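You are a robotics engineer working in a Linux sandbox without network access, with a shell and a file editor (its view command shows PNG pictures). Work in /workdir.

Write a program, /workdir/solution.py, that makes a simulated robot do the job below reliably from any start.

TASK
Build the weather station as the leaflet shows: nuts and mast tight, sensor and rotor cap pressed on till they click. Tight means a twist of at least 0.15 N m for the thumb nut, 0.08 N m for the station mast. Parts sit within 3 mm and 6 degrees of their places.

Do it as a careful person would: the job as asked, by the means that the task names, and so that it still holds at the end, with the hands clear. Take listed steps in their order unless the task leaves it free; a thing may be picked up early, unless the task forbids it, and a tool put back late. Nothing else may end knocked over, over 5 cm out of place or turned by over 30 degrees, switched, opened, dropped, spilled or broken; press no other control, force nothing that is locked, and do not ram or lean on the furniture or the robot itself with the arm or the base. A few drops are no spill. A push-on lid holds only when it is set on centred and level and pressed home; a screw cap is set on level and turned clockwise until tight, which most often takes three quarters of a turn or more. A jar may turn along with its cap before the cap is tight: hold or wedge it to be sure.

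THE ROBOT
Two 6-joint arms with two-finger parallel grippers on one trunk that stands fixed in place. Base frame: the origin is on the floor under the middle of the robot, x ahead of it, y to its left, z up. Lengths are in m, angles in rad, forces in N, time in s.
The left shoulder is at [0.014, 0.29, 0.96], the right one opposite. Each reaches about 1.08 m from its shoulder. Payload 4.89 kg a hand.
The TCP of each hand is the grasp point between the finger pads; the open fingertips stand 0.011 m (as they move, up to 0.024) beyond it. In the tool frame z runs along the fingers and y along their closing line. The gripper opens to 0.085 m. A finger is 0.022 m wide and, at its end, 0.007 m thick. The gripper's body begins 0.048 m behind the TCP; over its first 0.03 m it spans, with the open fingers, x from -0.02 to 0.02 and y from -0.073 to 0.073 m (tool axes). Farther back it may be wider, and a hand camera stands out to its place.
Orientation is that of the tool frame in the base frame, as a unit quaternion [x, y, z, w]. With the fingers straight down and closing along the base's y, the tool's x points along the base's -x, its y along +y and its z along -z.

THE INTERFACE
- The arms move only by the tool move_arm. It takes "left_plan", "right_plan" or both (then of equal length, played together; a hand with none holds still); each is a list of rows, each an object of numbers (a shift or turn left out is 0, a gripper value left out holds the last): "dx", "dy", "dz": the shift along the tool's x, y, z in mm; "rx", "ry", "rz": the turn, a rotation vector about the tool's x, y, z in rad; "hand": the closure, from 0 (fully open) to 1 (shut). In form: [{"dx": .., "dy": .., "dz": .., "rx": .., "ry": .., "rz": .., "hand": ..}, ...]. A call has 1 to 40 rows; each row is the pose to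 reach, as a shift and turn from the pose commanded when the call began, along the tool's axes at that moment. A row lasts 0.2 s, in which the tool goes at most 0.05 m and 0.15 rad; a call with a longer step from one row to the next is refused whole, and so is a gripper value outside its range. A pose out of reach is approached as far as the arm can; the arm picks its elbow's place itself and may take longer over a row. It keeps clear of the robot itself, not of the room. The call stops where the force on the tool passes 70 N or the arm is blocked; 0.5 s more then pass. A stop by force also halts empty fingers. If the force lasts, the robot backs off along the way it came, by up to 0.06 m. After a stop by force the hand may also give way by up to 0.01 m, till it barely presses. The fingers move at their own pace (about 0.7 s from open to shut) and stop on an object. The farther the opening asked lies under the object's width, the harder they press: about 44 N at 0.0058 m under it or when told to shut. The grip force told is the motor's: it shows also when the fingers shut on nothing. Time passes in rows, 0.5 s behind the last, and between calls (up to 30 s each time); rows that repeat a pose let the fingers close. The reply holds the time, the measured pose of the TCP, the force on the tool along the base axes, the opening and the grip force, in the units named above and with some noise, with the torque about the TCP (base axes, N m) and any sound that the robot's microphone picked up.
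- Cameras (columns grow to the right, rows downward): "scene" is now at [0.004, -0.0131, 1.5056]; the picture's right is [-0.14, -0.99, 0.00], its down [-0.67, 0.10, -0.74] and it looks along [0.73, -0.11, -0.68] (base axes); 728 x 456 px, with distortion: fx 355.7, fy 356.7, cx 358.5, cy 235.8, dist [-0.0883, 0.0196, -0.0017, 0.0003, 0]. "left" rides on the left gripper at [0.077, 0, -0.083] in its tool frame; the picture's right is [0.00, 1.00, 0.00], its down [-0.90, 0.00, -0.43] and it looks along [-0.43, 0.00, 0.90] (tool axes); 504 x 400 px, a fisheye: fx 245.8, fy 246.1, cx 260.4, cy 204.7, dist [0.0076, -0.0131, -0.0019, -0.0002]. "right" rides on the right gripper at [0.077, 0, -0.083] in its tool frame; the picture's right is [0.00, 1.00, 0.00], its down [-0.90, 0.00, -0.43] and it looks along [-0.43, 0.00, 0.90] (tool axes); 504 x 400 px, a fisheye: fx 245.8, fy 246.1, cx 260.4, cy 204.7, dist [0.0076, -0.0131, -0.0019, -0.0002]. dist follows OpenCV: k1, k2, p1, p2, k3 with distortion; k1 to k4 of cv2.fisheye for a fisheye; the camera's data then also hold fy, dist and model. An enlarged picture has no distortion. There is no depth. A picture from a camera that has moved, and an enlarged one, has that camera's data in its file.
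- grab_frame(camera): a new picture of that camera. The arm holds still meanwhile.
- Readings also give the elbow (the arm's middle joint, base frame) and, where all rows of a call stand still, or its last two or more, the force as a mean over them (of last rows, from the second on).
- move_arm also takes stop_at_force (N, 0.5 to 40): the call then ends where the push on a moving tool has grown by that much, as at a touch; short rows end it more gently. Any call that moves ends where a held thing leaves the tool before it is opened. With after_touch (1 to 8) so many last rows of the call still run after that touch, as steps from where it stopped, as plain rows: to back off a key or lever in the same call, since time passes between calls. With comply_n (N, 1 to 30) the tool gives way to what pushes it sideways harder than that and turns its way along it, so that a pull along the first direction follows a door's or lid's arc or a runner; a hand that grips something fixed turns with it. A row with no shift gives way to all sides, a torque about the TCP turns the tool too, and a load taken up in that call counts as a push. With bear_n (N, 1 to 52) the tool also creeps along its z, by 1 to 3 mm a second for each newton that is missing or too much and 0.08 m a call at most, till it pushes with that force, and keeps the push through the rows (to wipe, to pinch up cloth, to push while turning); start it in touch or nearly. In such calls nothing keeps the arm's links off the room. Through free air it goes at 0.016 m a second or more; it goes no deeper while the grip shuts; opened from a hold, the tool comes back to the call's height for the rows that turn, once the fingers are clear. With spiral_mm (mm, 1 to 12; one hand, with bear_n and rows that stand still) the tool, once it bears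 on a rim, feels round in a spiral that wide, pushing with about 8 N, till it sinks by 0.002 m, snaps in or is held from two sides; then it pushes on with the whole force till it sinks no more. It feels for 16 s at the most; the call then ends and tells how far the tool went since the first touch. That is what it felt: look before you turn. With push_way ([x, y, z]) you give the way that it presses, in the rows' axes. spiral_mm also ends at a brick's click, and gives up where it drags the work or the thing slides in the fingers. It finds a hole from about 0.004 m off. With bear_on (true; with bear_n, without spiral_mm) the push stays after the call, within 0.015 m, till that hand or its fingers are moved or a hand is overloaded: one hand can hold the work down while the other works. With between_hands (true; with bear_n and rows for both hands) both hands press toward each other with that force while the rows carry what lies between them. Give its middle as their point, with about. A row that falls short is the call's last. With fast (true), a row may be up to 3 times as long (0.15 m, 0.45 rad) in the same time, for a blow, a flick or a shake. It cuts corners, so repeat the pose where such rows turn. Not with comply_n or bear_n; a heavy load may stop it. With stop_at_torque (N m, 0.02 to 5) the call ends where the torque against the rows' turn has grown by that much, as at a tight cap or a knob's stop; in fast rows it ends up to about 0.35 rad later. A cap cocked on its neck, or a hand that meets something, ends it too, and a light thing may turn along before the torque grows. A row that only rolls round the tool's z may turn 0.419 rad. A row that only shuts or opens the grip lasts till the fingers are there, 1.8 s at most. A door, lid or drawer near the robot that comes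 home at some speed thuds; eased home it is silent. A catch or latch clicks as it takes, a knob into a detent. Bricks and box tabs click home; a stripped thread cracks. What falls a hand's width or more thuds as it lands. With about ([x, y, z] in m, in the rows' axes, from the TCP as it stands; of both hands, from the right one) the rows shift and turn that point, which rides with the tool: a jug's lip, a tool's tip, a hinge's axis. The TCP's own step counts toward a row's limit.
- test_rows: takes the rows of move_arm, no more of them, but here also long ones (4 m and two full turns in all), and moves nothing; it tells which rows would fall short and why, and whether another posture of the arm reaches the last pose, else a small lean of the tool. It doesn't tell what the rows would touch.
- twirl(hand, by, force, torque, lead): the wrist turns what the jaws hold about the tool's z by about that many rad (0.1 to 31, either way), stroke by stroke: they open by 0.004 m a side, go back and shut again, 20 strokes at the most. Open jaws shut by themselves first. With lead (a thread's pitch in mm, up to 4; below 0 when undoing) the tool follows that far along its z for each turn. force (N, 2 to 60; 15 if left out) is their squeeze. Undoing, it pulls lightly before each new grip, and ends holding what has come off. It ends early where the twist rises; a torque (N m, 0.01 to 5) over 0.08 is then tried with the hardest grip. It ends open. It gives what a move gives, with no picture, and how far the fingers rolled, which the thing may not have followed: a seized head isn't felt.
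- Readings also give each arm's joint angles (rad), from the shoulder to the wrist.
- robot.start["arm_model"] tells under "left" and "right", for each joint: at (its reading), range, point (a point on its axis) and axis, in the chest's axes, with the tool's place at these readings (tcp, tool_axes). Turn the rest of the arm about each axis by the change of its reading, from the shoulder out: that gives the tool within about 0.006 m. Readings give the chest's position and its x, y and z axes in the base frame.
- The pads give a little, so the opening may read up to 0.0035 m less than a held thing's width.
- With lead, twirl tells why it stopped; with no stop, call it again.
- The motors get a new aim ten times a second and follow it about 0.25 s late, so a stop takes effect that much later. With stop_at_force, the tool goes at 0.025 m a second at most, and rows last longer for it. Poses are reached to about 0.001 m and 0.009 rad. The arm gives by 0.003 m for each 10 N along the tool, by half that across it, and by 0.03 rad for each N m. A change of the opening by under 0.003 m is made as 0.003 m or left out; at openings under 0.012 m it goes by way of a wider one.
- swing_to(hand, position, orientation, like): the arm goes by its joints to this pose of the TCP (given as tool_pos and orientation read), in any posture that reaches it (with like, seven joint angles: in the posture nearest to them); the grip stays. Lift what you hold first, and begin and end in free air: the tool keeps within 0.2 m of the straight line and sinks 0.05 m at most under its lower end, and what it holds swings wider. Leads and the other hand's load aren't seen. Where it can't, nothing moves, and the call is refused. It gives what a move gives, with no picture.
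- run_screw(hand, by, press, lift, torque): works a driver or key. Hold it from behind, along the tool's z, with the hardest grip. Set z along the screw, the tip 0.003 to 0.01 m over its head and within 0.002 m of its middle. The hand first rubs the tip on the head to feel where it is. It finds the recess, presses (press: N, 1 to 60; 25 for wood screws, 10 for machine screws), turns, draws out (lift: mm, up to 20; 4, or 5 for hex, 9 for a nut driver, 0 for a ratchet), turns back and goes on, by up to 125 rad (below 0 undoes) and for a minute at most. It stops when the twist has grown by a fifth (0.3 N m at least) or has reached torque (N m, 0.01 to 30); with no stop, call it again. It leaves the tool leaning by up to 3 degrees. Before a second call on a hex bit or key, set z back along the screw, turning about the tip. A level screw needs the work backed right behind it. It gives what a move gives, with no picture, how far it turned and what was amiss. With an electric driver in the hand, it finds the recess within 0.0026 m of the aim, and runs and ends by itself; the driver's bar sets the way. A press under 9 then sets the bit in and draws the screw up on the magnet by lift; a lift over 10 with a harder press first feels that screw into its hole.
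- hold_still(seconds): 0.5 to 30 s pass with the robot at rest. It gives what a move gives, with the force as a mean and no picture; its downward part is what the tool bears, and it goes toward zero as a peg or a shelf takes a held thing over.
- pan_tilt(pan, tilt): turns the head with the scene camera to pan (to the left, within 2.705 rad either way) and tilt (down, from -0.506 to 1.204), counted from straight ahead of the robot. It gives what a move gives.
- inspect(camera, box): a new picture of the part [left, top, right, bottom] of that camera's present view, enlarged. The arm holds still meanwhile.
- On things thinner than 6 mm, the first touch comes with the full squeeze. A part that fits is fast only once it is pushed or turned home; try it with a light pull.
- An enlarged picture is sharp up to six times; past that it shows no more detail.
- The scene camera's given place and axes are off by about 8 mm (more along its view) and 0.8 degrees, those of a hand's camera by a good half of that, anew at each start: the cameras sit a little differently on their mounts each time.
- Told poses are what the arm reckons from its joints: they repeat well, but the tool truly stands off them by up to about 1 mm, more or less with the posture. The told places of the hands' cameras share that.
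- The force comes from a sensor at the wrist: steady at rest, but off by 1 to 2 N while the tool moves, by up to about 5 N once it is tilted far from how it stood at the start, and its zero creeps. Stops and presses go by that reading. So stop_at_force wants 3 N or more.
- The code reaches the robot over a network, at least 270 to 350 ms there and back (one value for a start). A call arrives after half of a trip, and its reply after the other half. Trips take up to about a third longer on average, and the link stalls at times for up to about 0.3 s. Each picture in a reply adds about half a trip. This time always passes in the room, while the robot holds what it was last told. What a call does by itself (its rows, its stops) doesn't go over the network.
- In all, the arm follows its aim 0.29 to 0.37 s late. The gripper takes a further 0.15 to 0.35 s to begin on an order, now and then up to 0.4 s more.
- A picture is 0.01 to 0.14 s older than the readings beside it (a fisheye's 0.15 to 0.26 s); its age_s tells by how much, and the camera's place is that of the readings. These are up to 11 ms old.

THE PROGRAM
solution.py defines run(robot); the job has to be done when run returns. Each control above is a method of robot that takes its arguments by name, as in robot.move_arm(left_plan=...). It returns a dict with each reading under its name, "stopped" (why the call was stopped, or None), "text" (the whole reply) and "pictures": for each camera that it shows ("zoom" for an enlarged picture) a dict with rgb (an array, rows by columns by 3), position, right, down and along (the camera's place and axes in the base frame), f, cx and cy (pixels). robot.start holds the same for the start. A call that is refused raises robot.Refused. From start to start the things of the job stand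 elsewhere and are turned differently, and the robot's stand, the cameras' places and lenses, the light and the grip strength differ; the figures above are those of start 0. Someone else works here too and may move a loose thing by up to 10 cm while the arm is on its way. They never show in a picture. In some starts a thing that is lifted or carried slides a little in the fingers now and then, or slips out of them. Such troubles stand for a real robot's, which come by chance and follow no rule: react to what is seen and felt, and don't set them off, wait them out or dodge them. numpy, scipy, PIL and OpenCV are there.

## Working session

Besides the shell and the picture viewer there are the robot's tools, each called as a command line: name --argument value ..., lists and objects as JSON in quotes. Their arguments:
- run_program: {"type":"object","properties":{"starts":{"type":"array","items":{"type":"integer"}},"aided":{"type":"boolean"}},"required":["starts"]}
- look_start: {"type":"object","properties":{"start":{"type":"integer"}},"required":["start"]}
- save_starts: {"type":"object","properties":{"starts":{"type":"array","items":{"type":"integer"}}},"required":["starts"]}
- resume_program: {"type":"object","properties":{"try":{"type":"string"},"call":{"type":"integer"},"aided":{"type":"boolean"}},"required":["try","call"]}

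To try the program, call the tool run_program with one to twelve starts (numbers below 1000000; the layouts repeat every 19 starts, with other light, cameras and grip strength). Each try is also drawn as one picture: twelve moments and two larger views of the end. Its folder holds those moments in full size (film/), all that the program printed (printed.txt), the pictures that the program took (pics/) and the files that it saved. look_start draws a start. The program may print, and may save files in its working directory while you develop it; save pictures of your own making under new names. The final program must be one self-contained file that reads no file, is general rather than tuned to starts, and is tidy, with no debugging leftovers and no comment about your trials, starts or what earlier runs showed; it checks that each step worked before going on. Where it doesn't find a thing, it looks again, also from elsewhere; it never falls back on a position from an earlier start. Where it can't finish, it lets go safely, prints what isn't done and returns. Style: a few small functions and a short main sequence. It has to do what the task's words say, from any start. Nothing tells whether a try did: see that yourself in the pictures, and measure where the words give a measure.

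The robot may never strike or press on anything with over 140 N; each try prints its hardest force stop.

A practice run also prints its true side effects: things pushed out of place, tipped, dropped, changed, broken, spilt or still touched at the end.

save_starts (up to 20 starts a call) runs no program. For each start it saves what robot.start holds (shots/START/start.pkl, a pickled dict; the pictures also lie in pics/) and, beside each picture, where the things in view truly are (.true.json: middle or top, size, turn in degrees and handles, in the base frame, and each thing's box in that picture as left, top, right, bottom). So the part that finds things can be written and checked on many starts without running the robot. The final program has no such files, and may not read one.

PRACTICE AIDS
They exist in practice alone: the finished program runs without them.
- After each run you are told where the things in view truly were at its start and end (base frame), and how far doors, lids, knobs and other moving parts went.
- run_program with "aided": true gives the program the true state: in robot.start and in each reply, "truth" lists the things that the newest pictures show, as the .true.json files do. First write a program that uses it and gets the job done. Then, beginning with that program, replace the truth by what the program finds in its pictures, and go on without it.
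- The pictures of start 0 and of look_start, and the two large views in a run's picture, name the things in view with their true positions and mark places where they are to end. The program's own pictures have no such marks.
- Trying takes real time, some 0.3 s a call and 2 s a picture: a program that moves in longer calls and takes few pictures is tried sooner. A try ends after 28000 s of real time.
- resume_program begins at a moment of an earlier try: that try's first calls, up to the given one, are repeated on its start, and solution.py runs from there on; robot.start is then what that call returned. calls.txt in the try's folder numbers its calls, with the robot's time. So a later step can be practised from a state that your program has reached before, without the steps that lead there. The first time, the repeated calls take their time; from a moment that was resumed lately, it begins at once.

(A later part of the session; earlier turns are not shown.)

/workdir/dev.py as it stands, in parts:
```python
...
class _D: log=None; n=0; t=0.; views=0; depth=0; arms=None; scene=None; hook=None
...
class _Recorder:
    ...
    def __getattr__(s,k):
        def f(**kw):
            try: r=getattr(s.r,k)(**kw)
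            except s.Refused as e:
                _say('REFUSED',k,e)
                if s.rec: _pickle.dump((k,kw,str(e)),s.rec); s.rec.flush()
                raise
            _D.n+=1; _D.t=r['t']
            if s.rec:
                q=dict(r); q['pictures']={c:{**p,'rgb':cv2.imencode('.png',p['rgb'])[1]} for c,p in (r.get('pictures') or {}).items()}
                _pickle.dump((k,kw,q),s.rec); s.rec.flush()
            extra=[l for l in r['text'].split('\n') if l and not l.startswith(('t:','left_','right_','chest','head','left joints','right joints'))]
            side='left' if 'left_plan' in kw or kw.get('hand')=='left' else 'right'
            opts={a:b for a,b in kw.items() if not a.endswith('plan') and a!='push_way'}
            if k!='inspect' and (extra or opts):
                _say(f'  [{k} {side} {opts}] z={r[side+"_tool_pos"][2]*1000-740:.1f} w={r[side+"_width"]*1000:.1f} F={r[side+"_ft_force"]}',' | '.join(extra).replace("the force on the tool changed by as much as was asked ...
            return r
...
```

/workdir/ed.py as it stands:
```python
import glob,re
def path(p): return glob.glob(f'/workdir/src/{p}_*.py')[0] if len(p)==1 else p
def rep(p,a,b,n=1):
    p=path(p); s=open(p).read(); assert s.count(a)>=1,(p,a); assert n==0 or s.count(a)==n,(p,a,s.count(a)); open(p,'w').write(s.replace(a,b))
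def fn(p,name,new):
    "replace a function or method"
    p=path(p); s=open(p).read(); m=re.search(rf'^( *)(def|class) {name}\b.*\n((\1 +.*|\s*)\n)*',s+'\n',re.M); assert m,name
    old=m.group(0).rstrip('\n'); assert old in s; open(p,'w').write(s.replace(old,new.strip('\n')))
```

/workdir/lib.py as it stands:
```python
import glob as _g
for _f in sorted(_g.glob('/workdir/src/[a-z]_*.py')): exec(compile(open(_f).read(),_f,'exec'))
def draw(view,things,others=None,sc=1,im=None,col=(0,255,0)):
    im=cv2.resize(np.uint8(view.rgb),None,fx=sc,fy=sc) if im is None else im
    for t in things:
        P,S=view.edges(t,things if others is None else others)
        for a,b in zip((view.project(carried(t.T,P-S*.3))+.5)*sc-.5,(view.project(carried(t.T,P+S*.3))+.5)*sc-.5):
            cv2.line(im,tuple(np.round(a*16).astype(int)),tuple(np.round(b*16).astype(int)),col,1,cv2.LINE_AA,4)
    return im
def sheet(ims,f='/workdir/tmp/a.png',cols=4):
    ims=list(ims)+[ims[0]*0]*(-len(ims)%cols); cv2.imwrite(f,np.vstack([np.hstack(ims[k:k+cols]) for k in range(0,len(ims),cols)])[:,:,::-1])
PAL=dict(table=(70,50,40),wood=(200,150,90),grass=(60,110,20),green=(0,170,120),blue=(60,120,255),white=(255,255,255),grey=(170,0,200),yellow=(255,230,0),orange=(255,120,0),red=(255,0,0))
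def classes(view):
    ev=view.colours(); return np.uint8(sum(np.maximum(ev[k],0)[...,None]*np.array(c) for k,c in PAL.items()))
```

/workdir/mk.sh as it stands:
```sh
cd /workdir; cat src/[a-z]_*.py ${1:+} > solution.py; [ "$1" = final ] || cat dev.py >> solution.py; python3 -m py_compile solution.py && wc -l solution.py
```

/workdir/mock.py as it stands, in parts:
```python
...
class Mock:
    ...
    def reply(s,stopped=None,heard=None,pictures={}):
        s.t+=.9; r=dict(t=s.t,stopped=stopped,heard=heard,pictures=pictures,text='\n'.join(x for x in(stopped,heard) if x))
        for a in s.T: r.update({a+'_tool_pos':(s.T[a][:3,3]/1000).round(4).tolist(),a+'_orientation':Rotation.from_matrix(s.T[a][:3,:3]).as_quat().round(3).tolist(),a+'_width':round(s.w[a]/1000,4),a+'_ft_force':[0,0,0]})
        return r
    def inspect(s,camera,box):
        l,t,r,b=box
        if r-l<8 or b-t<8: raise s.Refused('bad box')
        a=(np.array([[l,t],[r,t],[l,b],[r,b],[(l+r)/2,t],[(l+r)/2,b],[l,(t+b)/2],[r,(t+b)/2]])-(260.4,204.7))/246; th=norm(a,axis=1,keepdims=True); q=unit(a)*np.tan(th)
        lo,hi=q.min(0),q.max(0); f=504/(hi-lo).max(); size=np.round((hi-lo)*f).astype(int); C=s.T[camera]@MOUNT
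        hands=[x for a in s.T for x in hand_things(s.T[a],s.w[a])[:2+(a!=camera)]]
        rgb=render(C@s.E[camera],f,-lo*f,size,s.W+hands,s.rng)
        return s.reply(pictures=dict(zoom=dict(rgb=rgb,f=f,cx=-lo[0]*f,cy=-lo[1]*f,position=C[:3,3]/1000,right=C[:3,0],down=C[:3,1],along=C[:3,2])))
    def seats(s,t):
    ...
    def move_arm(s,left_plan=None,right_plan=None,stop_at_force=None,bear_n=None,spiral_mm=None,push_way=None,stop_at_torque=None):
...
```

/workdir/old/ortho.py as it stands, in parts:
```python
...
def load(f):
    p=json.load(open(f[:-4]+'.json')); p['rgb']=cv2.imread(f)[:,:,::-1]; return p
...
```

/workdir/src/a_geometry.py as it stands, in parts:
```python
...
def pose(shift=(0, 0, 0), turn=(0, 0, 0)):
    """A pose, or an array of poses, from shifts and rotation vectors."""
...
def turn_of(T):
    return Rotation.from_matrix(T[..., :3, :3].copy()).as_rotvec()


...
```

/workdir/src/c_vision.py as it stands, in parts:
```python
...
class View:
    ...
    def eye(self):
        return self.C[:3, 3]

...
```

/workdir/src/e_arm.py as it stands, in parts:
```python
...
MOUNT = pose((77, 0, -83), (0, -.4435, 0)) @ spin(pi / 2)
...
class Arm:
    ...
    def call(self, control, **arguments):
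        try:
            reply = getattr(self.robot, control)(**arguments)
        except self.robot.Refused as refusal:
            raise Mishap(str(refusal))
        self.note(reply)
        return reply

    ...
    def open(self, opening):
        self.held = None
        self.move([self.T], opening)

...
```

run_program --starts '[76,78,80,85,91]'

```text
start 76: the program ran to its end; ended at 8 s after 3 calls; force stops 0; side effects: none; picture: runs/019_start76/film.png
truly, at the start (base frame, m): station foot middle [0.877, -0.193, 0.802], turned 4.0 degrees; shield louvre middle [0.716, -0.094, 0.747], turned -63.0 degrees; shield louvre middle [0.786, 0.075, 0.747], turned -165.0 degrees; shield roof middle [0.906, -0.068, 0.753], turned 163.0 degrees; shield spacer middle [0.654, 0.22, 0.748], turned -5.0 degrees; shield spacer middle [0.674, 0.137, 0.748], turned -108.0 degrees; shield spacer middle [0.695, 0.072, 0.748], turned 75.0 degrees; shield spacer middle [0.96, 0.329, 0.748], turned -37.0 degrees; shield spacer middle [0.913, 0.021, 0.748], turned -134.0 degrees; wind vane middle [0.988, -0.43, 0.754], turned 120.0 degrees; spindle collar middle [0.638, -0.512, 0.749], turned 122.0 degrees; rotor hub middle [0.785, -0.629, 0.748], turned 140.0 degrees; wind cup middle [0.657, -0.436, 0.748], turned 53.0 degrees; wind cup middle [0.757, -0.432, 0.756], turned 144.0 degrees; wind cup middle [0.651, -0.268, 0.747], turned 112.0 degrees; air sensor middle [0.939, 0.212, 0.748], turned 107.0 degrees
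truly, at the end (base frame, m): station foot middle [0.877, -0.193, 0.802], turned 4.0 degrees; shield louvre middle [0.716, -0.094, 0.747], turned -63.0 degrees; shield louvre middle [0.786, 0.075, 0.747], turned -165.0 degrees; shield roof middle [0.906, -0.068, 0.753], turned 163.0 degrees; shield spacer middle [0.654, 0.22, 0.748], turned -5.0 degrees; shield spacer middle [0.674, 0.137, 0.748], turned -108.0 degrees; shield spacer middle [0.695, 0.072, 0.748], turned 75.0 degrees; shield spacer middle [0.96, 0.329, 0.748], turned -37.0 degrees; shield spacer middle [0.801, -0.103, 0.748], turned 88.0 degrees; shield spacer middle [0.913, 0.021, 0.748], turned -134.0 degrees; wind vane middle [0.988, -0.43, 0.754], turned 120.0 degrees; spindle collar middle [0.638, -0.512, 0.749], turned 122.0 degrees; rotor hub middle [0.785, -0.629, 0.748], turned 140.0 degrees; wind cup middle [0.657, -0.436, 0.748], turned 53.0 degrees; wind cup middle [0.757, -0.432, 0.756], turned 144.0 degrees; wind cup middle [0.651, -0.268, 0.747], turned 112.0 degrees
es]
            ~~~~~~~~~~~~~~~~~~~~~~~~~^^^^^^^^^^^^^^^^^^^^^^^
  File "solution.py", line 1061, in view
    return self.look(place, half)
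           ~~~~~~~~~^^^^^^^^^^^^^
  File "solution.py", line 1832, in _look2
    v=_look(self,*a,**k); v.n=_D.n; return v
  File "solution.py", line 1033, in look
    reply = self.call('inspect', camera=self.name, box=np.r_[pixels.min(0), pixels.max(0)].tolist())
  File "solution.py", line 968, in call
    reply = getattr(self.robot, control)(**arguments)
  File "solution.py", line 1849, in f
    _D.n+=1; _D.t=r['t']
                  ~^^^^^
KeyError: 't'

calls 3 t 7 cpu 1

start 78: the program ran to its end; ended at 8 s after 3 calls; force stops 0; side effects: none; picture: runs/019_start78/film.png
truly, at the start (base frame, m): station foot middle [0.709, -0.157, 0.802], turned -166.0 degrees; shield louvre middle [0.736, 0.007, 0.747], turned 72.0 degrees; shield louvre middle [0.953, 0.123, 0.747], turned 101.0 degrees; shield roof middle [0.888, -0.029, 0.753], turned 176.0 degrees; shield spacer middle [0.879, 0.13, 0.747], turned -119.0 degrees; shield spacer middle [0.63, -0.025, 0.748], turned 109.0 degrees; shield spacer middle [0.899, 0.285, 0.748], turned -120.0 degrees; shield spacer middle [0.775, 0.099, 0.748], turned -34.0 degrees; shield spacer middle [0.666, 0.152, 0.748], turned -96.0 degrees; shield spacer middle [0.75, 0.302, 0.748], turned -69.0 degrees; wind vane middle [0.937, -0.253, 0.754], turned 110.0 degrees; spindle collar middle [0.637, -0.459, 0.749], turned 0.0 degrees; rotor hub middle [1.037, -0.241, 0.748], turned -29.0 degrees; wind cup middle [0.71, -0.271, 0.748], turned 58.0 degrees; wind cup middle [0.79, -0.581, 0.747], turned -164.0 degrees; wind cup middle [0.914, -0.555, 0.747], turned -118.0 degrees
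truly, at the end (base frame, m): station foot middle [0.709, -0.157, 0.802], turned -166.0 degrees; shield louvre middle [0.736, 0.007, 0.747], turned 72.0 degrees; shield louvre middle [0.953, 0.123, 0.747], turned 101.0 degrees; shield roof middle [0.888, -0.029, 0.753], turned 176.0 degrees; shield spacer middle [0.879, 0.13, 0.747], turned -119.0 degrees; shield spacer middle [0.63, -0.025, 0.748], turned 109.0 degrees; shield spacer middle [0.899, 0.285, 0.748], turned -120.0 degrees; shield spacer middle [0.775, 0.099, 0.748], turned -34.0 degrees; shield spacer middle [0.666, 0.152, 0.748], turned -96.0 degrees; shield spacer middle [0.75, 0.302, 0.748], turned -69.0 degrees; wind vane middle [0.937, -0.253, 0.754], turned 110.0 degrees; spindle collar middle [0.637, -0.459, 0.749], turned 0.0 degrees; rotor hub middle [1.037, -0.241, 0.748], turned -29.0 degrees; wind cup middle [0.71, -0.271, 0.748], turned 58.0 degrees; wind cup middle [0.79, -0.581, 0.747], turned -164.0 degrees; wind cup middle [0.914, -0.555, 0.747], turned -118.0 degrees
es]
            ~~~~~~~~~~~~~~~~~~~~~~~~~^^^^^^^^^^^^^^^^^^^^^^^
  File "solution.py", line 1061, in view
    return self.look(place, half)
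           ~~~~~~~~~^^^^^^^^^^^^^
  File "solution.py", line 1832, in _look2
    v=_look(self,*a,**k); v.n=_D.n; return v
  File "solution.py", line 1033, in look
    reply = self.call('inspect', camera=self.name, box=np.r_[pixels.min(0), pixels.max(0)].tolist())
  File "solution.py", line 968, in call
    reply = getattr(self.robot, control)(**arguments)
  File "solution.py", line 1849, in f
    _D.n+=1; _D.t=r['t']
                  ~^^^^^
KeyError: 't'

calls 3 t 8 cpu 0

start 80: the program ran to its end; ended at 8 s after 3 calls; force stops 0; side effects: none; picture: runs/019_start80/film.png
truly, at the start (base frame, m): station foot middle [0.961, -0.161, 0.802], turned 131.0 degrees; shield louvre middle [0.748, -0.016, 0.747], turned -75.0 degrees; shield louvre middle [0.868, 0.054, 0.747], turned -70.0 degrees; shield roof middle [0.985, 0.161, 0.753], turned -100.0 degrees; shield spacer middle [0.963, 0.347, 0.748], turned 68.0 degrees; shield spacer middle [0.697, 0.237, 0.748], turned -50.0 degrees; shield spacer middle [0.822, -0.149, 0.748], turned 93.0 degrees; shield spacer middle [0.76, 0.16, 0.756], turned -5.0 degrees; shield spacer middle [0.682, 0.076, 0.748], turned 74.0 degrees; shield spacer middle [0.973, 0.04, 0.748], turned -39.0 degrees; wind vane middle [0.737, -0.353, 0.756], turned -178.0 degrees; spindle collar middle [0.734, -0.262, 0.749], turned -63.0 degrees; rotor hub middle [0.777, -0.62, 0.748], turned -62.0 degrees; wind cup middle [0.723, -0.496, 0.748], turned -62.0 degrees; wind cup middle [0.962, -0.429, 0.747], turned -153.0 degrees; wind cup middle [0.923, -0.476, 0.753], turned -177.0 degrees
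truly, at the end (base frame, m): station foot middle [0.961, -0.161, 0.802], turned 131.0 degrees; shield louvre middle [0.748, -0.016, 0.747], turned -75.0 degrees; shield louvre middle [0.868, 0.054, 0.747], turned -70.0 degrees; shield roof middle [0.985, 0.161, 0.753], turned -100.0 degrees; shield spacer middle [0.963, 0.347, 0.748], turned 68.0 degrees; shield spacer middle [0.697, 0.237, 0.748], turned -50.0 degrees; shield spacer middle [0.822, -0.149, 0.748], turned 93.0 degrees; shield spacer middle [0.76, 0.16, 0.756], turned -5.0 degrees; shield spacer middle [0.682, 0.076, 0.748], turned 74.0 degrees; shield spacer middle [0.973, 0.04, 0.748], turned -39.0 degrees; wind vane middle [0.737, -0.353, 0.756], turned -178.0 degrees; spindle collar middle [0.734, -0.262, 0.749], turned -63.0 degrees; rotor hub middle [0.777, -0.62, 0.748], turned -62.0 degrees; wind cup middle [0.723, -0.496, 0.748], turned -62.0 degrees; wind cup middle [0.962, -0.429, 0.747], turned -153.0 degrees; wind cup middle [0.923, -0.476, 0.753], turned -177.0 degrees
es]
            ~~~~~~~~~~~~~~~~~~~~~~~~~^^^^^^^^^^^^^^^^^^^^^^^
  File "solution.py", line 1061, in view
    return self.look(place, half)
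           ~~~~~~~~~^^^^^^^^^^^^^
  File "solution.py", line 1832, in _look2
    v=_look(self,*a,**k); v.n=_D.n; return v
  File "solution.py", line 1033, in look
    reply = self.call('inspect', camera=self.name, box=np.r_[pixels.min(0), pixels.max(0)].tolist())
  File "solution.py", line 968, in call
    reply = getattr(self.robot, control)(**arguments)
  File "solution.py", line 1849, in f
    _D.n+=1; _D.t=r['t']
                  ~^^^^^
KeyError: 't'

calls 3 t 8 cpu 0

start 85: the program ran to its end; ended at 8 s after 3 calls; force stops 0; side effects: none; picture: runs/019_start85/film.png
truly, at the start (base frame, m): station foot middle [0.887, -0.15, 0.802], turned -91.0 degrees; shield louvre middle [0.697, 0.037, 0.747], turned -73.0 degrees; shield louvre middle [0.804, 0.021, 0.747], turned -86.0 degrees; shield roof middle [1.006, 0.126, 0.753], turned 35.0 degrees; shield spacer middle [0.636, 0.146, 0.748], turned 21.0 degrees; shield spacer middle [0.891, 0.186, 0.748], turned -129.0 degrees; shield spacer middle [0.74, 0.174, 0.756], turned 56.0 degrees; shield spacer middle [0.66, 0.229, 0.748], turned -147.0 degrees; shield spacer middle [0.669, 0.304, 0.748], turned 17.0 degrees; shield spacer middle [0.817, 0.187, 0.756], turned 147.0 degrees; wind vane middle [0.929, -0.34, 0.762], turned 135.0 degrees; spindle collar middle [0.915, -0.523, 0.757], turned -97.0 degrees; rotor hub middle [0.731, -0.223, 0.748], turned -13.0 degrees; wind cup middle [0.721, -0.636, 0.747], turned -59.0 degrees; wind cup middle [0.637, -0.208, 0.747], turned -71.0 degrees; wind cup middle [0.664, -0.487, 0.748], turned -83.0 degrees
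truly, at the end (base frame, m): station foot middle [0.887, -0.15, 0.802], turned -91.0 degrees; shield louvre middle [0.697, 0.037, 0.747], turned -73.0 degrees; shield louvre middle [0.804, 0.021, 0.747], turned -86.0 degrees; shield roof middle [1.006, 0.126, 0.753], turned 35.0 degrees; shield spacer middle [0.636, 0.146, 0.748], turned 21.0 degrees; shield spacer middle [0.891, 0.186, 0.748], turned -129.0 degrees; shield spacer middle [0.74, 0.174, 0.756], turned 56.0 degrees; shield spacer middle [0.66, 0.229, 0.748], turned -147.0 degrees; shield spacer middle [0.669, 0.304, 0.748], turned 17.0 degrees; shield spacer middle [0.817, 0.187, 0.756], turned 147.0 degrees; wind vane middle [0.929, -0.34, 0.762], turned 135.0 degrees; spindle collar middle [0.915, -0.523, 0.757], turned -97.0 degrees; rotor hub middle [0.731, -0.223, 0.748], turned -13.0 degrees; wind cup middle [0.721, -0.636, 0.747], turned -59.0 degrees; wind cup middle [0.637, -0.208, 0.747], turned -71.0 degrees; wind cup middle [0.664, -0.487, 0.748], turned -83.0 degrees
es]
            ~~~~~~~~~~~~~~~~~~~~~~~~~^^^^^^^^^^^^^^^^^^^^^^^
  File "solution.py", line 1061, in view
    return self.look(place, half)
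           ~~~~~~~~~^^^^^^^^^^^^^
  File "solution.py", line 1832, in _look2
    v=_look(self,*a,**k); v.n=_D.n; return v
  File "solution.py", line 1033, in look
    reply = self.call('inspect', camera=self.name, box=np.r_[pixels.min(0), pixels.max(0)].tolist())
  File "solution.py", line 968, in call
    reply = getattr(self.robot, control)(**arguments)
  File "solution.py", line 1849, in f
    _D.n+=1; _D.t=r['t']
                  ~^^^^^
KeyError: 't'

calls 3 t 8 cpu 0

start 91: the program ran to its end; ended at 8 s after 3 calls; force stops 0; side effects: none; picture: runs/019_start91/film.png
truly, at the start (base frame, m): station foot middle [0.784, -0.153, 0.802], turned -90.0 degrees; shield louvre middle [0.654, 0.059, 0.747], turned -84.0 degrees; shield louvre middle [0.649, -0.134, 0.747], turned 66.0 degrees; shield roof middle [0.844, 0.066, 0.753], turned 172.0 degrees; shield spacer middle [0.647, 0.27, 0.748], turned 20.0 degrees; shield spacer middle [0.93, -0.036, 0.748], turned -94.0 degrees; shield spacer middle [0.978, 0.177, 0.748], turned -1.0 degrees; shield spacer middle [0.985, 0.328, 0.748], turned 102.0 degrees; shield spacer middle [0.844, 0.006, 0.748], turned 29.0 degrees; shield spacer middle [0.737, -0.011, 0.748], turned 23.0 degrees; wind vane middle [0.936, -0.192, 0.754], turned 149.0 degrees; spindle collar middle [0.682, -0.36, 0.749], turned 95.0 degrees; rotor hub middle [0.666, -0.465, 0.748], turned -72.0 degrees; wind cup middle [0.65, -0.34, 0.747], turned 59.0 degrees; wind cup middle [0.986, -0.461, 0.747], turned 56.0 degrees; wind cup middle [0.914, -0.47, 0.749], turned 65.0 degrees
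truly, at the end (base frame, m): station foot middle [0.784, -0.153, 0.802], turned -90.0 degrees; shield louvre middle [0.654, 0.059, 0.747], turned -84.0 degrees; shield louvre middle [0.649, -0.134, 0.747], turned 66.0 degrees; shield roof middle [0.844, 0.066, 0.753], turned 172.0 degrees; shield spacer middle [0.647, 0.27, 0.748], turned 20.0 degrees; shield spacer middle [0.93, -0.036, 0.748], turned -94.0 degrees; shield spacer middle [0.978, 0.177, 0.748], turned -1.0 degrees; shield spacer middle [0.985, 0.328, 0.748], turned 102.0 degrees; shield spacer middle [0.844, 0.006, 0.748], turned 29.0 degrees; shield spacer middle [0.737, -0.011, 0.748], turned 23.0 degrees; wind vane middle [0.936, -0.192, 0.754], turned 149.0 degrees; spindle collar middle [0.682, -0.36, 0.749], turned 95.0 degrees; rotor hub middle [0.666, -0.465, 0.748], turned -72.0 degrees; wind cup middle [0.65, -0.34, 0.747], turned 59.0 degrees; wind cup middle [0.986, -0.461, 0.747], turned 56.0 degrees; wind cup middle [0.914, -0.47, 0.749], turned 65.0 degrees
es]
            ~~~~~~~~~~~~~~~~~~~~~~~~~^^^^^^^^^^^^^^^^^^^^^^^
  File "solution.py", line 1061, in view
    return self.look(place, half)
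           ~~~~~~~~~^^^^^^^^^^^^^
  File "solution.py", line 1832, in _look2
    v=_look(self,*a,**k); v.n=_D.n; return v
  File "solution.py", line 1033, in look
    reply = self.call('inspect', camera=self.name, box=np.r_[pixels.min(0), pixels.max(0)].tolist())
  File "solution.py", line 968, in call
    reply = getattr(self.robot, control)(**arguments)
  File "solution.py", line 1849, in f
    _D.n+=1; _D.t=r['t']
                  ~^^^^^
KeyError: 't'

calls 3 t 7 cpu 0
```

```bash
cd /workdir && python3 - <<'EOF'
import pickle
f=open('runs/019_start76/rec.pkl','rb')
while True:
    try: k,kw,r=pickle.load(f)
    except EOFError: break
    print(k,{a:(type(b).__name__) for a,b in r.items()}, {c:list(p) for c,p in (r.get('pictures') or {}).items()}) if k=='start' else print(k,list(r)[:40],r['stopped'],r['pictures'].keys())
from ed import *
rep('e',"""        reply = self.call('inspect', camera=self.name, box=np.r_[pixels.min(0), pixels.max(0)].tolist())
""","""        reply = self.robot.inspect(camera=self.name, box=np.r_[pixels.min(0), pixels.max(0)].tolist())
""")
rep('dev.py',"_D.t=r['t']","_D.t=r.get('t',_D.t)")
rep('dev.py',"r['text'].split","r.get('text','').split")
rep('mock.py',"return s.reply(pictures=dict(zoom","return dict(text='',pictures=dict(zoom")
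EOF
cat runs/019_start76/log.txt | head -5 | cut -c1-300; ./mk.sh
```

```text
start {'stopped': 'NoneType', 'text': 'str', 't': 'float', 'left_tool_pos': 'list', 'left_orientation': 'list', 'left_ft_force': 'list', 'left_wrist_torque': 'list', 'left_width': 'float', 'left_finger_force': 'float', 'left_joint angles': 'list', 'left_elbow': 'list', 'right_tool_pos': 'list', 'right_orientation': 'list', 'right_ft_force': 'list', 'right_wrist_torque': 'list', 'right_width': 'float', 'right_finger_force': 'float', 'right_joint angles': 'list', 'right_elbow': 'list', 'chest position': 'list', 'chest axes': 'list', 'head pan, tilt': 'list', 'pictures': 'dict', 'arm_model': 'dict'} {'scene': ['position', 'right', 'down', 'along', 'f', 'cx', 'cy', 'fy', 'dist', 'model', 'age_s', 'rgb'], 'right': ['position', 'right', 'down', 'along', 'f', 'cx', 'cy', 'fy', 'dist', 'model', 'age_s', 'rgb'], 'left': ['position', 'right', 'down', 'along', 'f', 'cx', 'cy', 'fy', 'dist', 'model', 'age_s', 'rgb']}
move_arm ['stopped', 'text', 't', 'left_tool_pos', 'left_orientation', 'left_ft_force', 'left_mean force', 'left_wrist_torque', 'left_width', 'left_finger_force', 'left_joint angles', 'left_elbow', 'right_tool_pos', 'right_orientation', 'right_ft_force', 'right_mean force', 'right_wrist_torque', 'right_width', 'right_finger_force', 'right_joint angles', 'right_elbow', "right joints allow a turn about the tool's z of", 'chest position', 'chest axes', 'head pan, tilt', 'pictures'] None dict_keys([])
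move_arm ['stopped', 'text', 't', 'left_tool_pos', 'left_orientation', 'left_ft_force', 'left_mean force', 'left_wrist_torque', 'left_width', 'left_finger_force', 'left_joint angles', 'left_elbow', 'right_tool_pos', 'right_orientation', 'right_ft_force', 'right_mean force', 'right_wrist_torque', 'right_width', 'right_finger_force', 'right_joint angles', 'right_elbow', "left joints allow a turn about the tool's z of", 'chest position', 'chest axes', 'head pan, tilt', 'pictures'] None dict_keys([])
   0    0.0   0.5 > survey 
   3    7.3   0.6   Traceback (most recent call last):
  File "solution.py", line 1863, in run
    try: _run(_Recorder(robot,rec and open(rec,'wb')))
         ~~~~^^^^^^^^^^^^^^^^^^^^^^^^^^^^^^^^^^^^^^^^^
1866 solution.py
```

```bash
cd /workdir && python3 - <<'EOF'
from lib import *
import pickle,glob
np.set_printoptions(suppress=True,precision=4,linewidth=150)
for f in sorted(glob.glob('runs/019*/rec.pkl')):
    k,kw,r=pickle.load(open(f,'rb'))
    for a in('left','right'):
        T=pose(1000*np.array(r[a+'_tool_pos']),Rotation.from_quat(r[a+'_orientation']).as_rotvec()); p=r['pictures'][a]
        C=np.eye(4); C[:3]=np.array([p[k] for k in ('right','down','along','position')]).T; C[:3,3]*=1000
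        D=inv(MOUNT)@inv(T)@C; print(a,D[:3,3],turn_of(D),p['f'],p['cx'],p['cy'],end=' | ')
    print(r['chest position'],r['left_orientation'])
EOF
```

```text
left [ 0.3     0.8397 -0.2132] [-0.0022 -0.0017  0.0029] 245.8 260.4 204.7 | right [0.1876 0.3708 0.6186] [-0.0027 -0.0012  0.0041] 245.8 260.4 204.7 | [-0.0001, 0.0, 0.9599] [0.0, 1.0, 0.0, 0.001]
left [ 0.2     0.4381 -0.4561] [-0.0008 -0.0007 -0.0001] 245.8 260.4 204.7 | right [ 0.     -0.0768  0.6278] [-0.0018  0.     -0.    ] 245.8 260.4 204.7 | [0.0003, -0.0001, 0.9599] [0.0, 1.0, 0.0, 0.0]
left [-0.2636 -3.4055 -0.2889] [-0.003   0.0005  0.0002] 245.8 260.4 204.7 | right [-0.1     0.009   0.4471] [-0.0025 -0.0001 -0.0003] 245.8 260.4 204.7 | [-0.0001, 0.0001, 0.9599] [0.0, 1.0, -0.001, 0.0]
left [ 0.3     0.481  -0.5465] [ 0.0003 -0.0009  0.0007] 245.8 260.4 204.7 | right [0.3    0.0948 0.2665] [ 0.0007 -0.0016  0.0004] 245.8 260.4 204.7 | [0.0001, -0.0, 0.9601] [0.0, 1.0, 0.0, 0.0]
left [ 0.      0.6233 -0.1468] [-0.0001 -0.0023 -0.0006] 245.8 260.4 204.7 | right [-0.3     0.28    0.5759] [-0.0001 -0.0027 -0.0008] 245.8 260.4 204.7 | [-0.0, 0.0, 0.96] [0.0, 1.0, 0.0, 0.0]
```

run_program --starts '[76,80,91]'

```text
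start 76: the program ran to its end; ended at 1599 s after 574 calls; force stops 0; side effects: none; picture: runs/020_start76/film.png
truly, at the start (base frame, m): station foot middle [0.877, -0.193, 0.802], turned 4.0 degrees; shield louvre middle [0.716, -0.094, 0.747], turned -63.0 degrees; shield louvre middle [0.786, 0.075, 0.747], turned -165.0 degrees; shield roof middle [0.906, -0.068, 0.753], turned 163.0 degrees; shield spacer middle [0.654, 0.22, 0.748], turned -5.0 degrees; shield spacer middle [0.674, 0.137, 0.748], turned -108.0 degrees; shield spacer middle [0.695, 0.072, 0.748], turned 75.0 degrees; shield spacer middle [0.96, 0.329, 0.748], turned -37.0 degrees; shield spacer middle [0.913, 0.021, 0.748], turned -134.0 degrees; wind vane middle [0.988, -0.43, 0.754], turned 120.0 degrees; spindle collar middle [0.638, -0.512, 0.749], turned 122.0 degrees; rotor hub middle [0.785, -0.629, 0.748], turned 140.0 degrees; wind cup middle [0.657, -0.436, 0.748], turned 53.0 degrees; wind cup middle [0.757, -0.432, 0.756], turned 144.0 degrees; wind cup middle [0.651, -0.268, 0.747], turned 112.0 degrees; air sensor middle [0.939, 0.212, 0.748], turned 107.0 degrees
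truly, at the end (base frame, m): station foot middle [0.683, -0.103, 0.802], turned 74.0 degrees; shield louvre middle [0.891, -0.196, 0.747], turned 0.0 degrees; shield louvre middle [0.682, -0.103, 0.802], turned -106.0 degrees; shield roof middle [0.906, -0.068, 0.753], turned 163.0 degrees; shield spacer middle [0.654, 0.22, 0.748], turned -5.0 degrees; shield spacer middle [0.674, 0.137, 0.748], turned -108.0 degrees; shield spacer middle [0.694, -0.067, 0.798], turned 98.0 degrees; shield spacer middle [0.96, 0.329, 0.748], turned -37.0 degrees; shield spacer middle [0.913, 0.021, 0.748], turned -134.0 degrees; wind vane middle [0.988, -0.43, 0.754], turned 120.0 degrees; spindle collar middle [0.638, -0.512, 0.749], turned 122.0 degrees; rotor hub middle [0.785, -0.629, 0.748], turned 140.0 degrees; wind cup middle [0.657, -0.436, 0.748], turned 53.0 degrees; wind cup middle [0.757, -0.432, 0.756], turned 144.0 degrees; wind cup middle [0.651, -0.268, 0.747], turned 112.0 degrees; air sensor middle [0.683, -0.103, 0.807], turned 164.0 degrees
Trying again: the louvre does not go on.
Trying again: the louvre is not on its seat.
Trying again: the louvre does not go on.
Trying again: the louvre does not go on.
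Trying again: the louvre does not go on.
Trying again: the louvre does not go on.
Trying again: the louvre does not go on.
Trying again: the louvre does not go on.
Not finished: the louvre does not go on. Not yet put on: louvre, spacer, spacer, louvre, spacer, spacer, roof, nut, nut, mast, vane, collar, hub, cup, cup, cup, cap.
calls 574 t 1599 cpu 66

start 80: the program ran to its end; ended at 1921 s after 678 calls; force stops 0; side effects: none; picture: runs/020_start80/film.png
truly, at the start (base frame, m): station foot middle [0.961, -0.161, 0.802], turned 131.0 degrees; shield louvre middle [0.748, -0.016, 0.747], turned -75.0 degrees; shield louvre middle [0.868, 0.054, 0.747], turned -70.0 degrees; shield roof middle [0.985, 0.161, 0.753], turned -100.0 degrees; shield spacer middle [0.963, 0.347, 0.748], turned 68.0 degrees; shield spacer middle [0.697, 0.237, 0.748], turned -50.0 degrees; shield spacer middle [0.822, -0.149, 0.748], turned 93.0 degrees; shield spacer middle [0.76, 0.16, 0.756], turned -5.0 degrees; shield spacer middle [0.682, 0.076, 0.748], turned 74.0 degrees; shield spacer middle [0.973, 0.04, 0.748], turned -39.0 degrees; wind vane middle [0.737, -0.353, 0.756], turned -178.0 degrees; spindle collar middle [0.734, -0.262, 0.749], turned -63.0 degrees; rotor hub middle [0.777, -0.62, 0.748], turned -62.0 degrees; wind cup middle [0.723, -0.496, 0.748], turned -62.0 degrees; wind cup middle [0.962, -0.429, 0.747], turned -153.0 degrees; wind cup middle [0.923, -0.476, 0.753], turned -177.0 degrees
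truly, at the end (base frame, m): station foot middle [0.724, -0.079, 0.802], turned -94.0 degrees; shield louvre middle [0.725, -0.08, 0.802], turned -94.0 degrees; shield louvre middle [0.784, 0.376, 0.747], turned 0.0 degrees; shield roof middle [0.985, 0.161, 0.753], turned -100.0 degrees; shield spacer middle [0.963, 0.347, 0.748], turned 68.0 degrees; shield spacer middle [0.697, 0.237, 0.748], turned -50.0 degrees; shield spacer middle [0.727, -0.042, 0.798], turned 104.0 degrees; shield spacer middle [0.76, 0.16, 0.756], turned -5.0 degrees; shield spacer middle [0.722, -0.116, 0.798], turned 89.0 degrees; shield spacer middle [0.973, 0.04, 0.748], turned -39.0 degrees; wind vane middle [0.737, -0.353, 0.756], turned -178.0 degrees; spindle collar middle [0.734, -0.262, 0.749], turned -63.0 degrees; rotor hub middle [0.777, -0.62, 0.748], turned -62.0 degrees; wind cup middle [0.723, -0.496, 0.748], turned -62.0 degrees; wind cup middle [0.962, -0.429, 0.747], turned -153.0 degrees; wind cup middle [0.923, -0.476, 0.753], turned -177.0 degrees
Trying again: the sensor does not go on.
Trying again: the spacer is no longer there.
Trying again: the louvre is not on its seat.
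Trying again: the louvre does not go on.
Trying again: the louvre does not go on.
Trying again: the louvre does not go on.
Trying again: the louvre does not go on.
Trying again: the louvre does not go on.
Trying again: the louvre does not go on.
Trying again: the louvre does not go on.
Not finished: the louvre does not go on. Not yet put on: louvre, spacer, spacer, louvre, spacer, spacer, roof, nut, nut, mast, vane, collar, hub, cup, cup, cup, cap.
calls 678 t 1921 cpu 77

start 91: the program ran to its end; ended at 1764 s after 707 calls; force stops 0; side effects: none; picture: runs/020_start91/film.png
truly, at the start (base frame, m): station foot middle [0.784, -0.153, 0.802], turned -90.0 degrees; shield louvre middle [0.654, 0.059, 0.747], turned -84.0 degrees; shield louvre middle [0.649, -0.134, 0.747], turned 66.0 degrees; shield roof middle [0.844, 0.066, 0.753], turned 172.0 degrees; shield spacer middle [0.647, 0.27, 0.748], turned 20.0 degrees; shield spacer middle [0.93, -0.036, 0.748], turned -94.0 degrees; shield spacer middle [0.978, 0.177, 0.748], turned -1.0 degrees; shield spacer middle [0.985, 0.328, 0.748], turned 102.0 degrees; shield spacer middle [0.844, 0.006, 0.748], turned 29.0 degrees; shield spacer middle [0.737, -0.011, 0.748], turned 23.0 degrees; wind vane middle [0.936, -0.192, 0.754], turned 149.0 degrees; spindle collar middle [0.682, -0.36, 0.749], turned 95.0 degrees; rotor hub middle [0.666, -0.465, 0.748], turned -72.0 degrees; wind cup middle [0.65, -0.34, 0.747], turned 59.0 degrees; wind cup middle [0.986, -0.461, 0.747], turned 56.0 degrees; wind cup middle [0.914, -0.47, 0.749], turned 65.0 degrees
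truly, at the end (base frame, m): station foot middle [0.683, -0.133, 0.802], turned -90.0 degrees; shield louvre middle [0.682, -0.134, 0.821], turned -90.0 degrees; shield louvre middle [0.682, -0.134, 0.802], turned 90.0 degrees; shield roof middle [0.844, 0.066, 0.753], turned 172.0 degrees; shield spacer middle [0.687, -0.12, 0.835], turned -96.0 degrees; shield spacer middle [0.683, -0.096, 0.817], turned -101.0 degrees; shield spacer middle [0.683, -0.172, 0.817], turned 31.0 degrees; shield spacer middle [0.682, -0.095, 0.836], turned 109.0 degrees; shield spacer middle [0.682, -0.172, 0.798], turned 48.0 degrees; wind vane middle [0.936, -0.192, 0.754], turned 149.0 degrees; spindle collar middle [0.682, -0.36, 0.749], turned 95.0 degrees; rotor hub middle [0.666, -0.465, 0.748], turned -72.0 degrees; wind cup middle [0.65, -0.34, 0.747], turned 59.0 degrees; wind cup middle [0.986, -0.461, 0.747], turned 56.0 degrees; wind cup middle [0.914, -0.47, 0.749], turned 65.0 degrees; air sensor middle [0.683, -0.133, 0.807], turned -168.0 degrees
Trying again: the spacer slipped out.
Trying again: the louvre was not between the fingers.
Not finished: no spacer is to be found. Not yet put on: spacer, roof, nut, nut, mast, vane, collar, hub, cup, cup, cup, cap.
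calls 707 t 1764 cpu 149
```

```bash
cd /workdir; cat > f.sh <<'EOF'
grep -v "examine\|locate\|move_arm.*force': 5.0}.*\] \(stopped in row [0-9]* (.* hand): force\)\?$\|> find\|< find\|check_grasp\|best_pair\|bring\|allow a turn" $1 | cut -c1-5,13-17,19-${2:-190} | sed 's/   */ /g'
EOF
grep -c . runs/020_start76/log.txt; grep -m3 "allow a turn" runs/020_start76/log.txt | cut -c1-250; sed -i "s/'left joints','right joints'))\]/'left joints','right joints','pictures'))]/" dev.py; ./f.sh runs/020_start76/log.txt | sed -n '1,95p'
```

```text
679
 0 0.6> survey 
 9 2.6 discover +foot(878.2,-189.4,-0.2 up1.00 c1.29)
 9 3.0 discover +roof(907.0,-64.5,0.1 up1.00 c1.16)
 9 3.3 discover +louvre(793.9,72.7,0.1 up1.00 c0.99)
 9 3.4 discover +louvre(717.3,-92.2,0.1 up1.00 c1.06)
 9 3.5 > calibrate right
 35 4.9 > calibrate left
 56 9.9 discover +foot(877.1,-192.2,-0.2 up1.00 c1.27)
 56 10.2 discover +roof(906.8,-67.7,0.1 up1.00 c1.18)
 56 10.5 discover +louvre(788.2,76.0,0.1 up1.00 c1.04)
 56 10.6 discover +louvre(717.4,-94.1,0.1 up1.00 c1.07)
 56 10.9 discover +hub(784.7,-629.9,0.1 up1.00 c1.09)
 56 11.4 discover +vane(980.9,-417.1,0.1 up1.00 c1.33) +cap(947.5,-305.6,0.1 up1.00 c0.84)
 56 11.8 settle mast(861.8,-530.1,2.0 up1.00) (v31) moved [1.7, -1.1, -5.9] turn [0.2, -0.0, -0.0] share 0.67
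 56 11.8 discover +cup(776.4,-451.3,14.4 up0.03 c1.21) +cup(641.8,-458.3,6.4 up0.00 c0.97) +collar(639.1,-510.9,-0.1 up1.00 c1.18) +mast(861.8,-530.1,1.9 up1.00 c0.73)
 56 12.0 discover +cup(658.6,-293.8,6.8 up-0.01 c1.27) +spacer(801.0,-102.5,-0.0 up1.00 c1.16)
 56 12.3 discover +spacer(676.6,137.6,-0.0 up1.00 c1.25) +spacer(697.1,72.6,0.0 up1.00 c1.32)
 56 12.5 discover +sensor(946.3,195.1,7.9 up-0.00 c1.07) +nut(991.7,153.7,-0.1 up1.00 c1.11) +spacer(914.1,21.5,0.0 up1.00 c1.17)
 56 12.7 discover +spacer(961.1,329.4,0.0 up1.00 c1.29)
 56 12.8 discover +nut(638.6,275.4,-0.1 up1.00 c1.04) +spacer(655.4,221.1,0.0 up1.00 c1.16)
 61 13.3 settle mast(860.4,-528.7,7.6 up1.00) (v59 v61) moved [-0.1, 0.4, -0.2] turn [0.4, -0.3, 0.0] share 0.56
 61 13.5 settle mast(860.4,-528.5,7.7 up1.00 c0.82) (v59 v61) moved [0.0, 0.0, 0.0] turn [0.0, -0.0, 0.0] share 0.58
 61 13.5> stand_foot 
 65 14.8 settle foot(877.0,-192.5,-2.0 up1.00 c0.86) (v63 v65) moved [-0.1, -0.2, -2.1] turn [-0.0, -0.0, 3.8] share 0.76
 65 15.0 = plan_site foot(877.0,-192.5,0.0 up1.00 c1.26) -> ([700.0,-90.0,0.0 lean3.14] (louvre(717.4,-94.1,0.1 up1.00 c1.07)))
 69 15.8 settle louvre(716.3,-93.7,0.3 up1.00 c1.17) (v67 v69) moved [0.0, -0.0, 0.1] turn [-0.0, -0.0, -0.1] share 0.79
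 69 15.8 > relay louvre(716.3,-93.7,0.3 up1.00 c1.29) (v67 v69) (right)
 69 16.4 = plan_relay louvre(716.3,-93.7,0.3 up1.00 c1.29) (left:158 right:160) (right) () -> (right:160 right:54 2132)
 69 16.4 > take right:160 2132 louvre(716.3,-93.7,0.3 up1.00 c1.29) (v67 v69)
 72 16.7 settle louvre(716.2,-93.3,-0.7 up1.00 c1.29) (v67 v69 v72) moved [-0.1, 0.3, -1.0] turn [-0.0, -0.0, -0.3] share 0.68
 74 16.7 = touch right [697.6,-55.7,21.5 lean0.00] -> 0.36
 76 16.7 > set_down right [995.0,-585.0,1.0 lean3.14]
 79 17.0 settle louvre(995.8,-585.3,31.4 up1.00) (v79) moved [0.1, 0.3, -0.8] turn [-0.0, -0.2, -0.1] share 0.79
 81 17.0 = touch right [953.0,-585.5,18.2 lean0.00] -> 3.72
 87 18.2 settle foot(877.0,-192.5,-2.0 up1.00 c0.86) (v85 v87) moved [0.0, 0.1, -2.0] turn [0.0, -0.0, 4.0] share 0.75
 87 18.4 = plan_site foot(877.0,-192.5,0.0 up1.00 c1.25) -> ([700.0,-90.0,0.0 lean3.14] ())
 87 18.6 > take right:176 56 foot(877.0,-192.5,0.0 up1.00 c1.25) (v85 v87)
 89 19.1 settle foot(877.1,-192.4,-1.9 up1.00 c1.25) (v85 v87 v89) moved [0.0, 0.1, -2.0] turn [-0.0, -0.0, -0.0] share 0.74
 91 19.1 = touch right [877.0,-192.4,51.9 lean0.00] -> 0.30
 93 19.1 > set_down right [700.0,-90.0,1.0 lean3.14]
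 95 19.2 settle foot(700.1,-88.8,31.0 up1.00) (v95) moved [-0.3, 0.0, -0.1] turn [0.1, -0.3, -0.4] share 0.65
 97 19.2 = touch right [700.2,-89.8,49.2 lean0.01] -> 3.15
 103 20.3 settle foot(700.8,-91.1,-2.3 up1.00 c1.13) (v101 v103) moved [0.1, 0.1, -1.5] turn [-0.0, -0.0, 0.7] share 0.81
 103 20.3 = plan_site foot(700.8,-91.1,0.0 up1.00 c1.31) -> ([700.8,-91.1,0.0 lean3.14] ())
 103 20.4> mount sensor#1
 108 21.2 settle sensor(945.2,195.8,10.1 up-0.00 c1.02) (v106 v108) moved [0.2, -0.0, 0.8] turn [0.0, 0.0, 0.0] share 0.64
 108 22.3 > take left:203 154 sensor(945.2,195.8,10.1 up-0.00 c1.14) (v106 v108)
 111 22.6 settle sensor(944.9,195.1,8.4 up-0.00 c1.14) (v106 v108 v111) moved [-0.4, -0.7, -1.6] turn [0.0, 0.0, 0.3] share 0.58
 113 22.6 = touch left [936.0,224.9,24.6 lean1.05] -> 0.81
 117 22.8 settle foot(702.2,-91.5,-2.3 up1.00 c1.31) (v117) moved [1.4, -0.5, -2.3] turn [-0.0, 0.0, -0.7] share 0.87
 119 23.0 settle sensor(701.4,-90.8,69.2 up1.00) (v119) moved [-0.5, 0.2, 1.4] turn [-0.5, -1.3, 0.1] share 0.56
 119 23.2 settle foot(702.2,-91.6,-2.7 up1.00 c1.31) (v117 v119) moved [-0.0, -0.1, -0.4] turn [0.0, 0.0, -0.1] share 0.78
 119 23.2 > lower left sensor#1 [687.0,-86.9,77.7 lean0.51]
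 121 23.2 = touch left [686.8,-87.6,76.0 lean0.52] -> 14.11
 122 23.2 [move_arm left {'bear_n': 9, 'spiral_mm': 3}] z=80.7 w=16.1 F=[0.1, -1.2, 1.7] the left tool went since the first touch: [-0.0017, 0.0014, -0.0091] | heard: snap | st
 123 23.2 = touch left [685.2,-86.3,76.0 lean0.53] -> 4.71
 123 23.2 < lower -> True
 126 23.3 settle sensor(701.1,-91.4,51.0 up1.00) (v126) moved [-0.0, -0.2, 2.4] turn [0.0, 0.0, -0.1] share 0.71
 126 23.3 = is_seated left sensor(701.1,-91.2,48.6 up1.00) -> True
 126 23.3> press_home sensor(701.1,-91.4,51.0 up1.00)
 126 23.3> mount spacer#2
 131 24.0 settle spacer(801.1,-101.7,0.9 up1.00 c1.01) (v129 v131) moved [-0.4, 0.3, 0.3] turn [0.0, -0.0, 0.4] share 0.72
 131 26.3 > take right:49 36 spacer(801.1,-101.7,0.9 up1.00 c1.22) (v129 v131)
 133 26.7 settle spacer(801.0,-101.5,0.1 up1.00 c1.22) (v129 v131 v133) moved [-0.0, 0.3, -0.9] turn [-0.0, -0.0, 0.1] share 0.64
 135 26.7 = touch right [801.0,-101.5,26.9 lean0.00] -> 0.39
 139 26.9 settle foot(700.9,-91.2,-3.1 up1.00 c1.31) (v139) moved [-1.3, 0.4, -0.4] turn [-0.0, -0.0, 0.8] share 0.92
 141 27.1 settle spacer(689.8,-125.9,132.9 up1.00) (v141) moved [-0.1, 0.4, -1.4] turn [0.1, -0.1, -0.1] share 0.75
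 141 27.2 settle foot(700.9,-90.9,-2.9 up1.00 c1.31) (v139 v141) moved [-0.0, 0.3, 0.2] turn [-0.1, -0.1, 0.0] share 0.75
 141 27.2 > lower right spacer#2 [689.7,-126.9,83.3 lean0.01]
 143 27.3 = touch right [689.9,-127.2,83.3 lean0.01] -> 0.76
 143 27.3 < lower -> True
 146 27.4 settle spacer(689.5,-126.2,49.4 up1.00) (v146) moved [0.1, 0.4, 2.2] turn [-0.0, -0.0, -0.0] share 0.76
 146 27.4 = is_seated right spacer(689.5,-126.7,47.1 up1.00) -> True
 146 27.4> mount spacer#3
 151 28.2 settle spacer(696.6,72.2,1.8 up1.00 c1.06) (v149 v151) moved [-0.1, -0.1, 0.9] turn [-0.0, -0.0, 0.1] share 0.77
 151 30.2 > take right:55 36 spacer(696.6,72.2,1.8 up1.00 c1.27) (v149 v151)
 155 30.4 settle spacer(695.0,73.4,-0.4 up1.00 c1.27) (v155) moved [-1.6, 1.3, -2.2] turn [-0.0, -0.0, -0.0] share 0.87
 157 30.4 = touch right [695.0,73.4,26.4 lean0.00] -> 0.58
 161 30.6 settle foot(700.7,-91.0,-3.0 up1.00 c1.31) (v161) moved [-0.1, -0.0, -0.1] turn [-0.0, -0.0, -0.1] share 0.92
 163 30.8 settle spacer(712.0,-53.8,133.1 up1.00) (v163) moved [-0.6, 1.3, -1.0] turn [0.1, 0.1, -0.1] share 0.77
 163 31.0 settle foot(700.8,-90.7,-2.6 up1.00 c1.31) (v161 v163) moved [-0.0, 0.3, 0.4] turn [-0.1, -0.1, 0.0] share 0.83
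 163 31.0 > lower right spacer#3 [712.3,-55.7,83.3 lean0.00]
 165 31.0 = touch right [712.0,-55.3,83.3 lean0.00] -> 0.71
 165 31.0 < lower -> True
 168 31.1 settle spacer(712.9,-55.4,49.4 up1.00) (v168) moved [0.8, -0.7, 2.0] turn [0.0, 0.0, 0.2] share 0.81
 168 31.1 = is_seated right spacer(712.1,-54.7,47.3 up1.00) -> True
 168 31.1> mount louvre#4
 173 32.0 settle louvre(786.8,75.5,1.3 up1.00 c0.68) (v171 v173) moved [0.0, -0.2, 0.7] turn [-0.0, -0.0, 4.6] share 0.68
 173 33.1 > take right:142 372 louvre(786.8,75.5,1.3 up1.00 c1.18) (v171 v173)
 177 33.4 settle louvre(785.8,76.5,-0.5 up1.00 c1.18) (v177) moved [-1.0, 1.0, -1.7] turn [0.0, -0.0, 0.7] share 0.77
 179 33.4 = touch right [785.8,76.5,21.7 lean0.00] -> 0.48
 183 33.5 settle foot(701.3,-90.4,-3.3 up1.00 c1.31) (v183) moved [0.5, 0.4, -0.7] turn [-0.0, -0.0, -0.2] share 0.94
 185 33.7 settle louvre(700.7,-90.9,132.5 up1.00) (v185) moved [-0.6, -0.6, -0.6] turn [0.5, -0.5, 0.4] share 0.76
 185 33.9 settle foot(701.2,-90.6,-4.0 up1.00 c1.31) (v183 v185) moved [-0.1, -0.2, -0.7] turn [0.0, -0.0, -0.2] share 0.83
 185 33.9 > lower right louvre#4 [701.2,-89.7,74.1 lean0.00]
```

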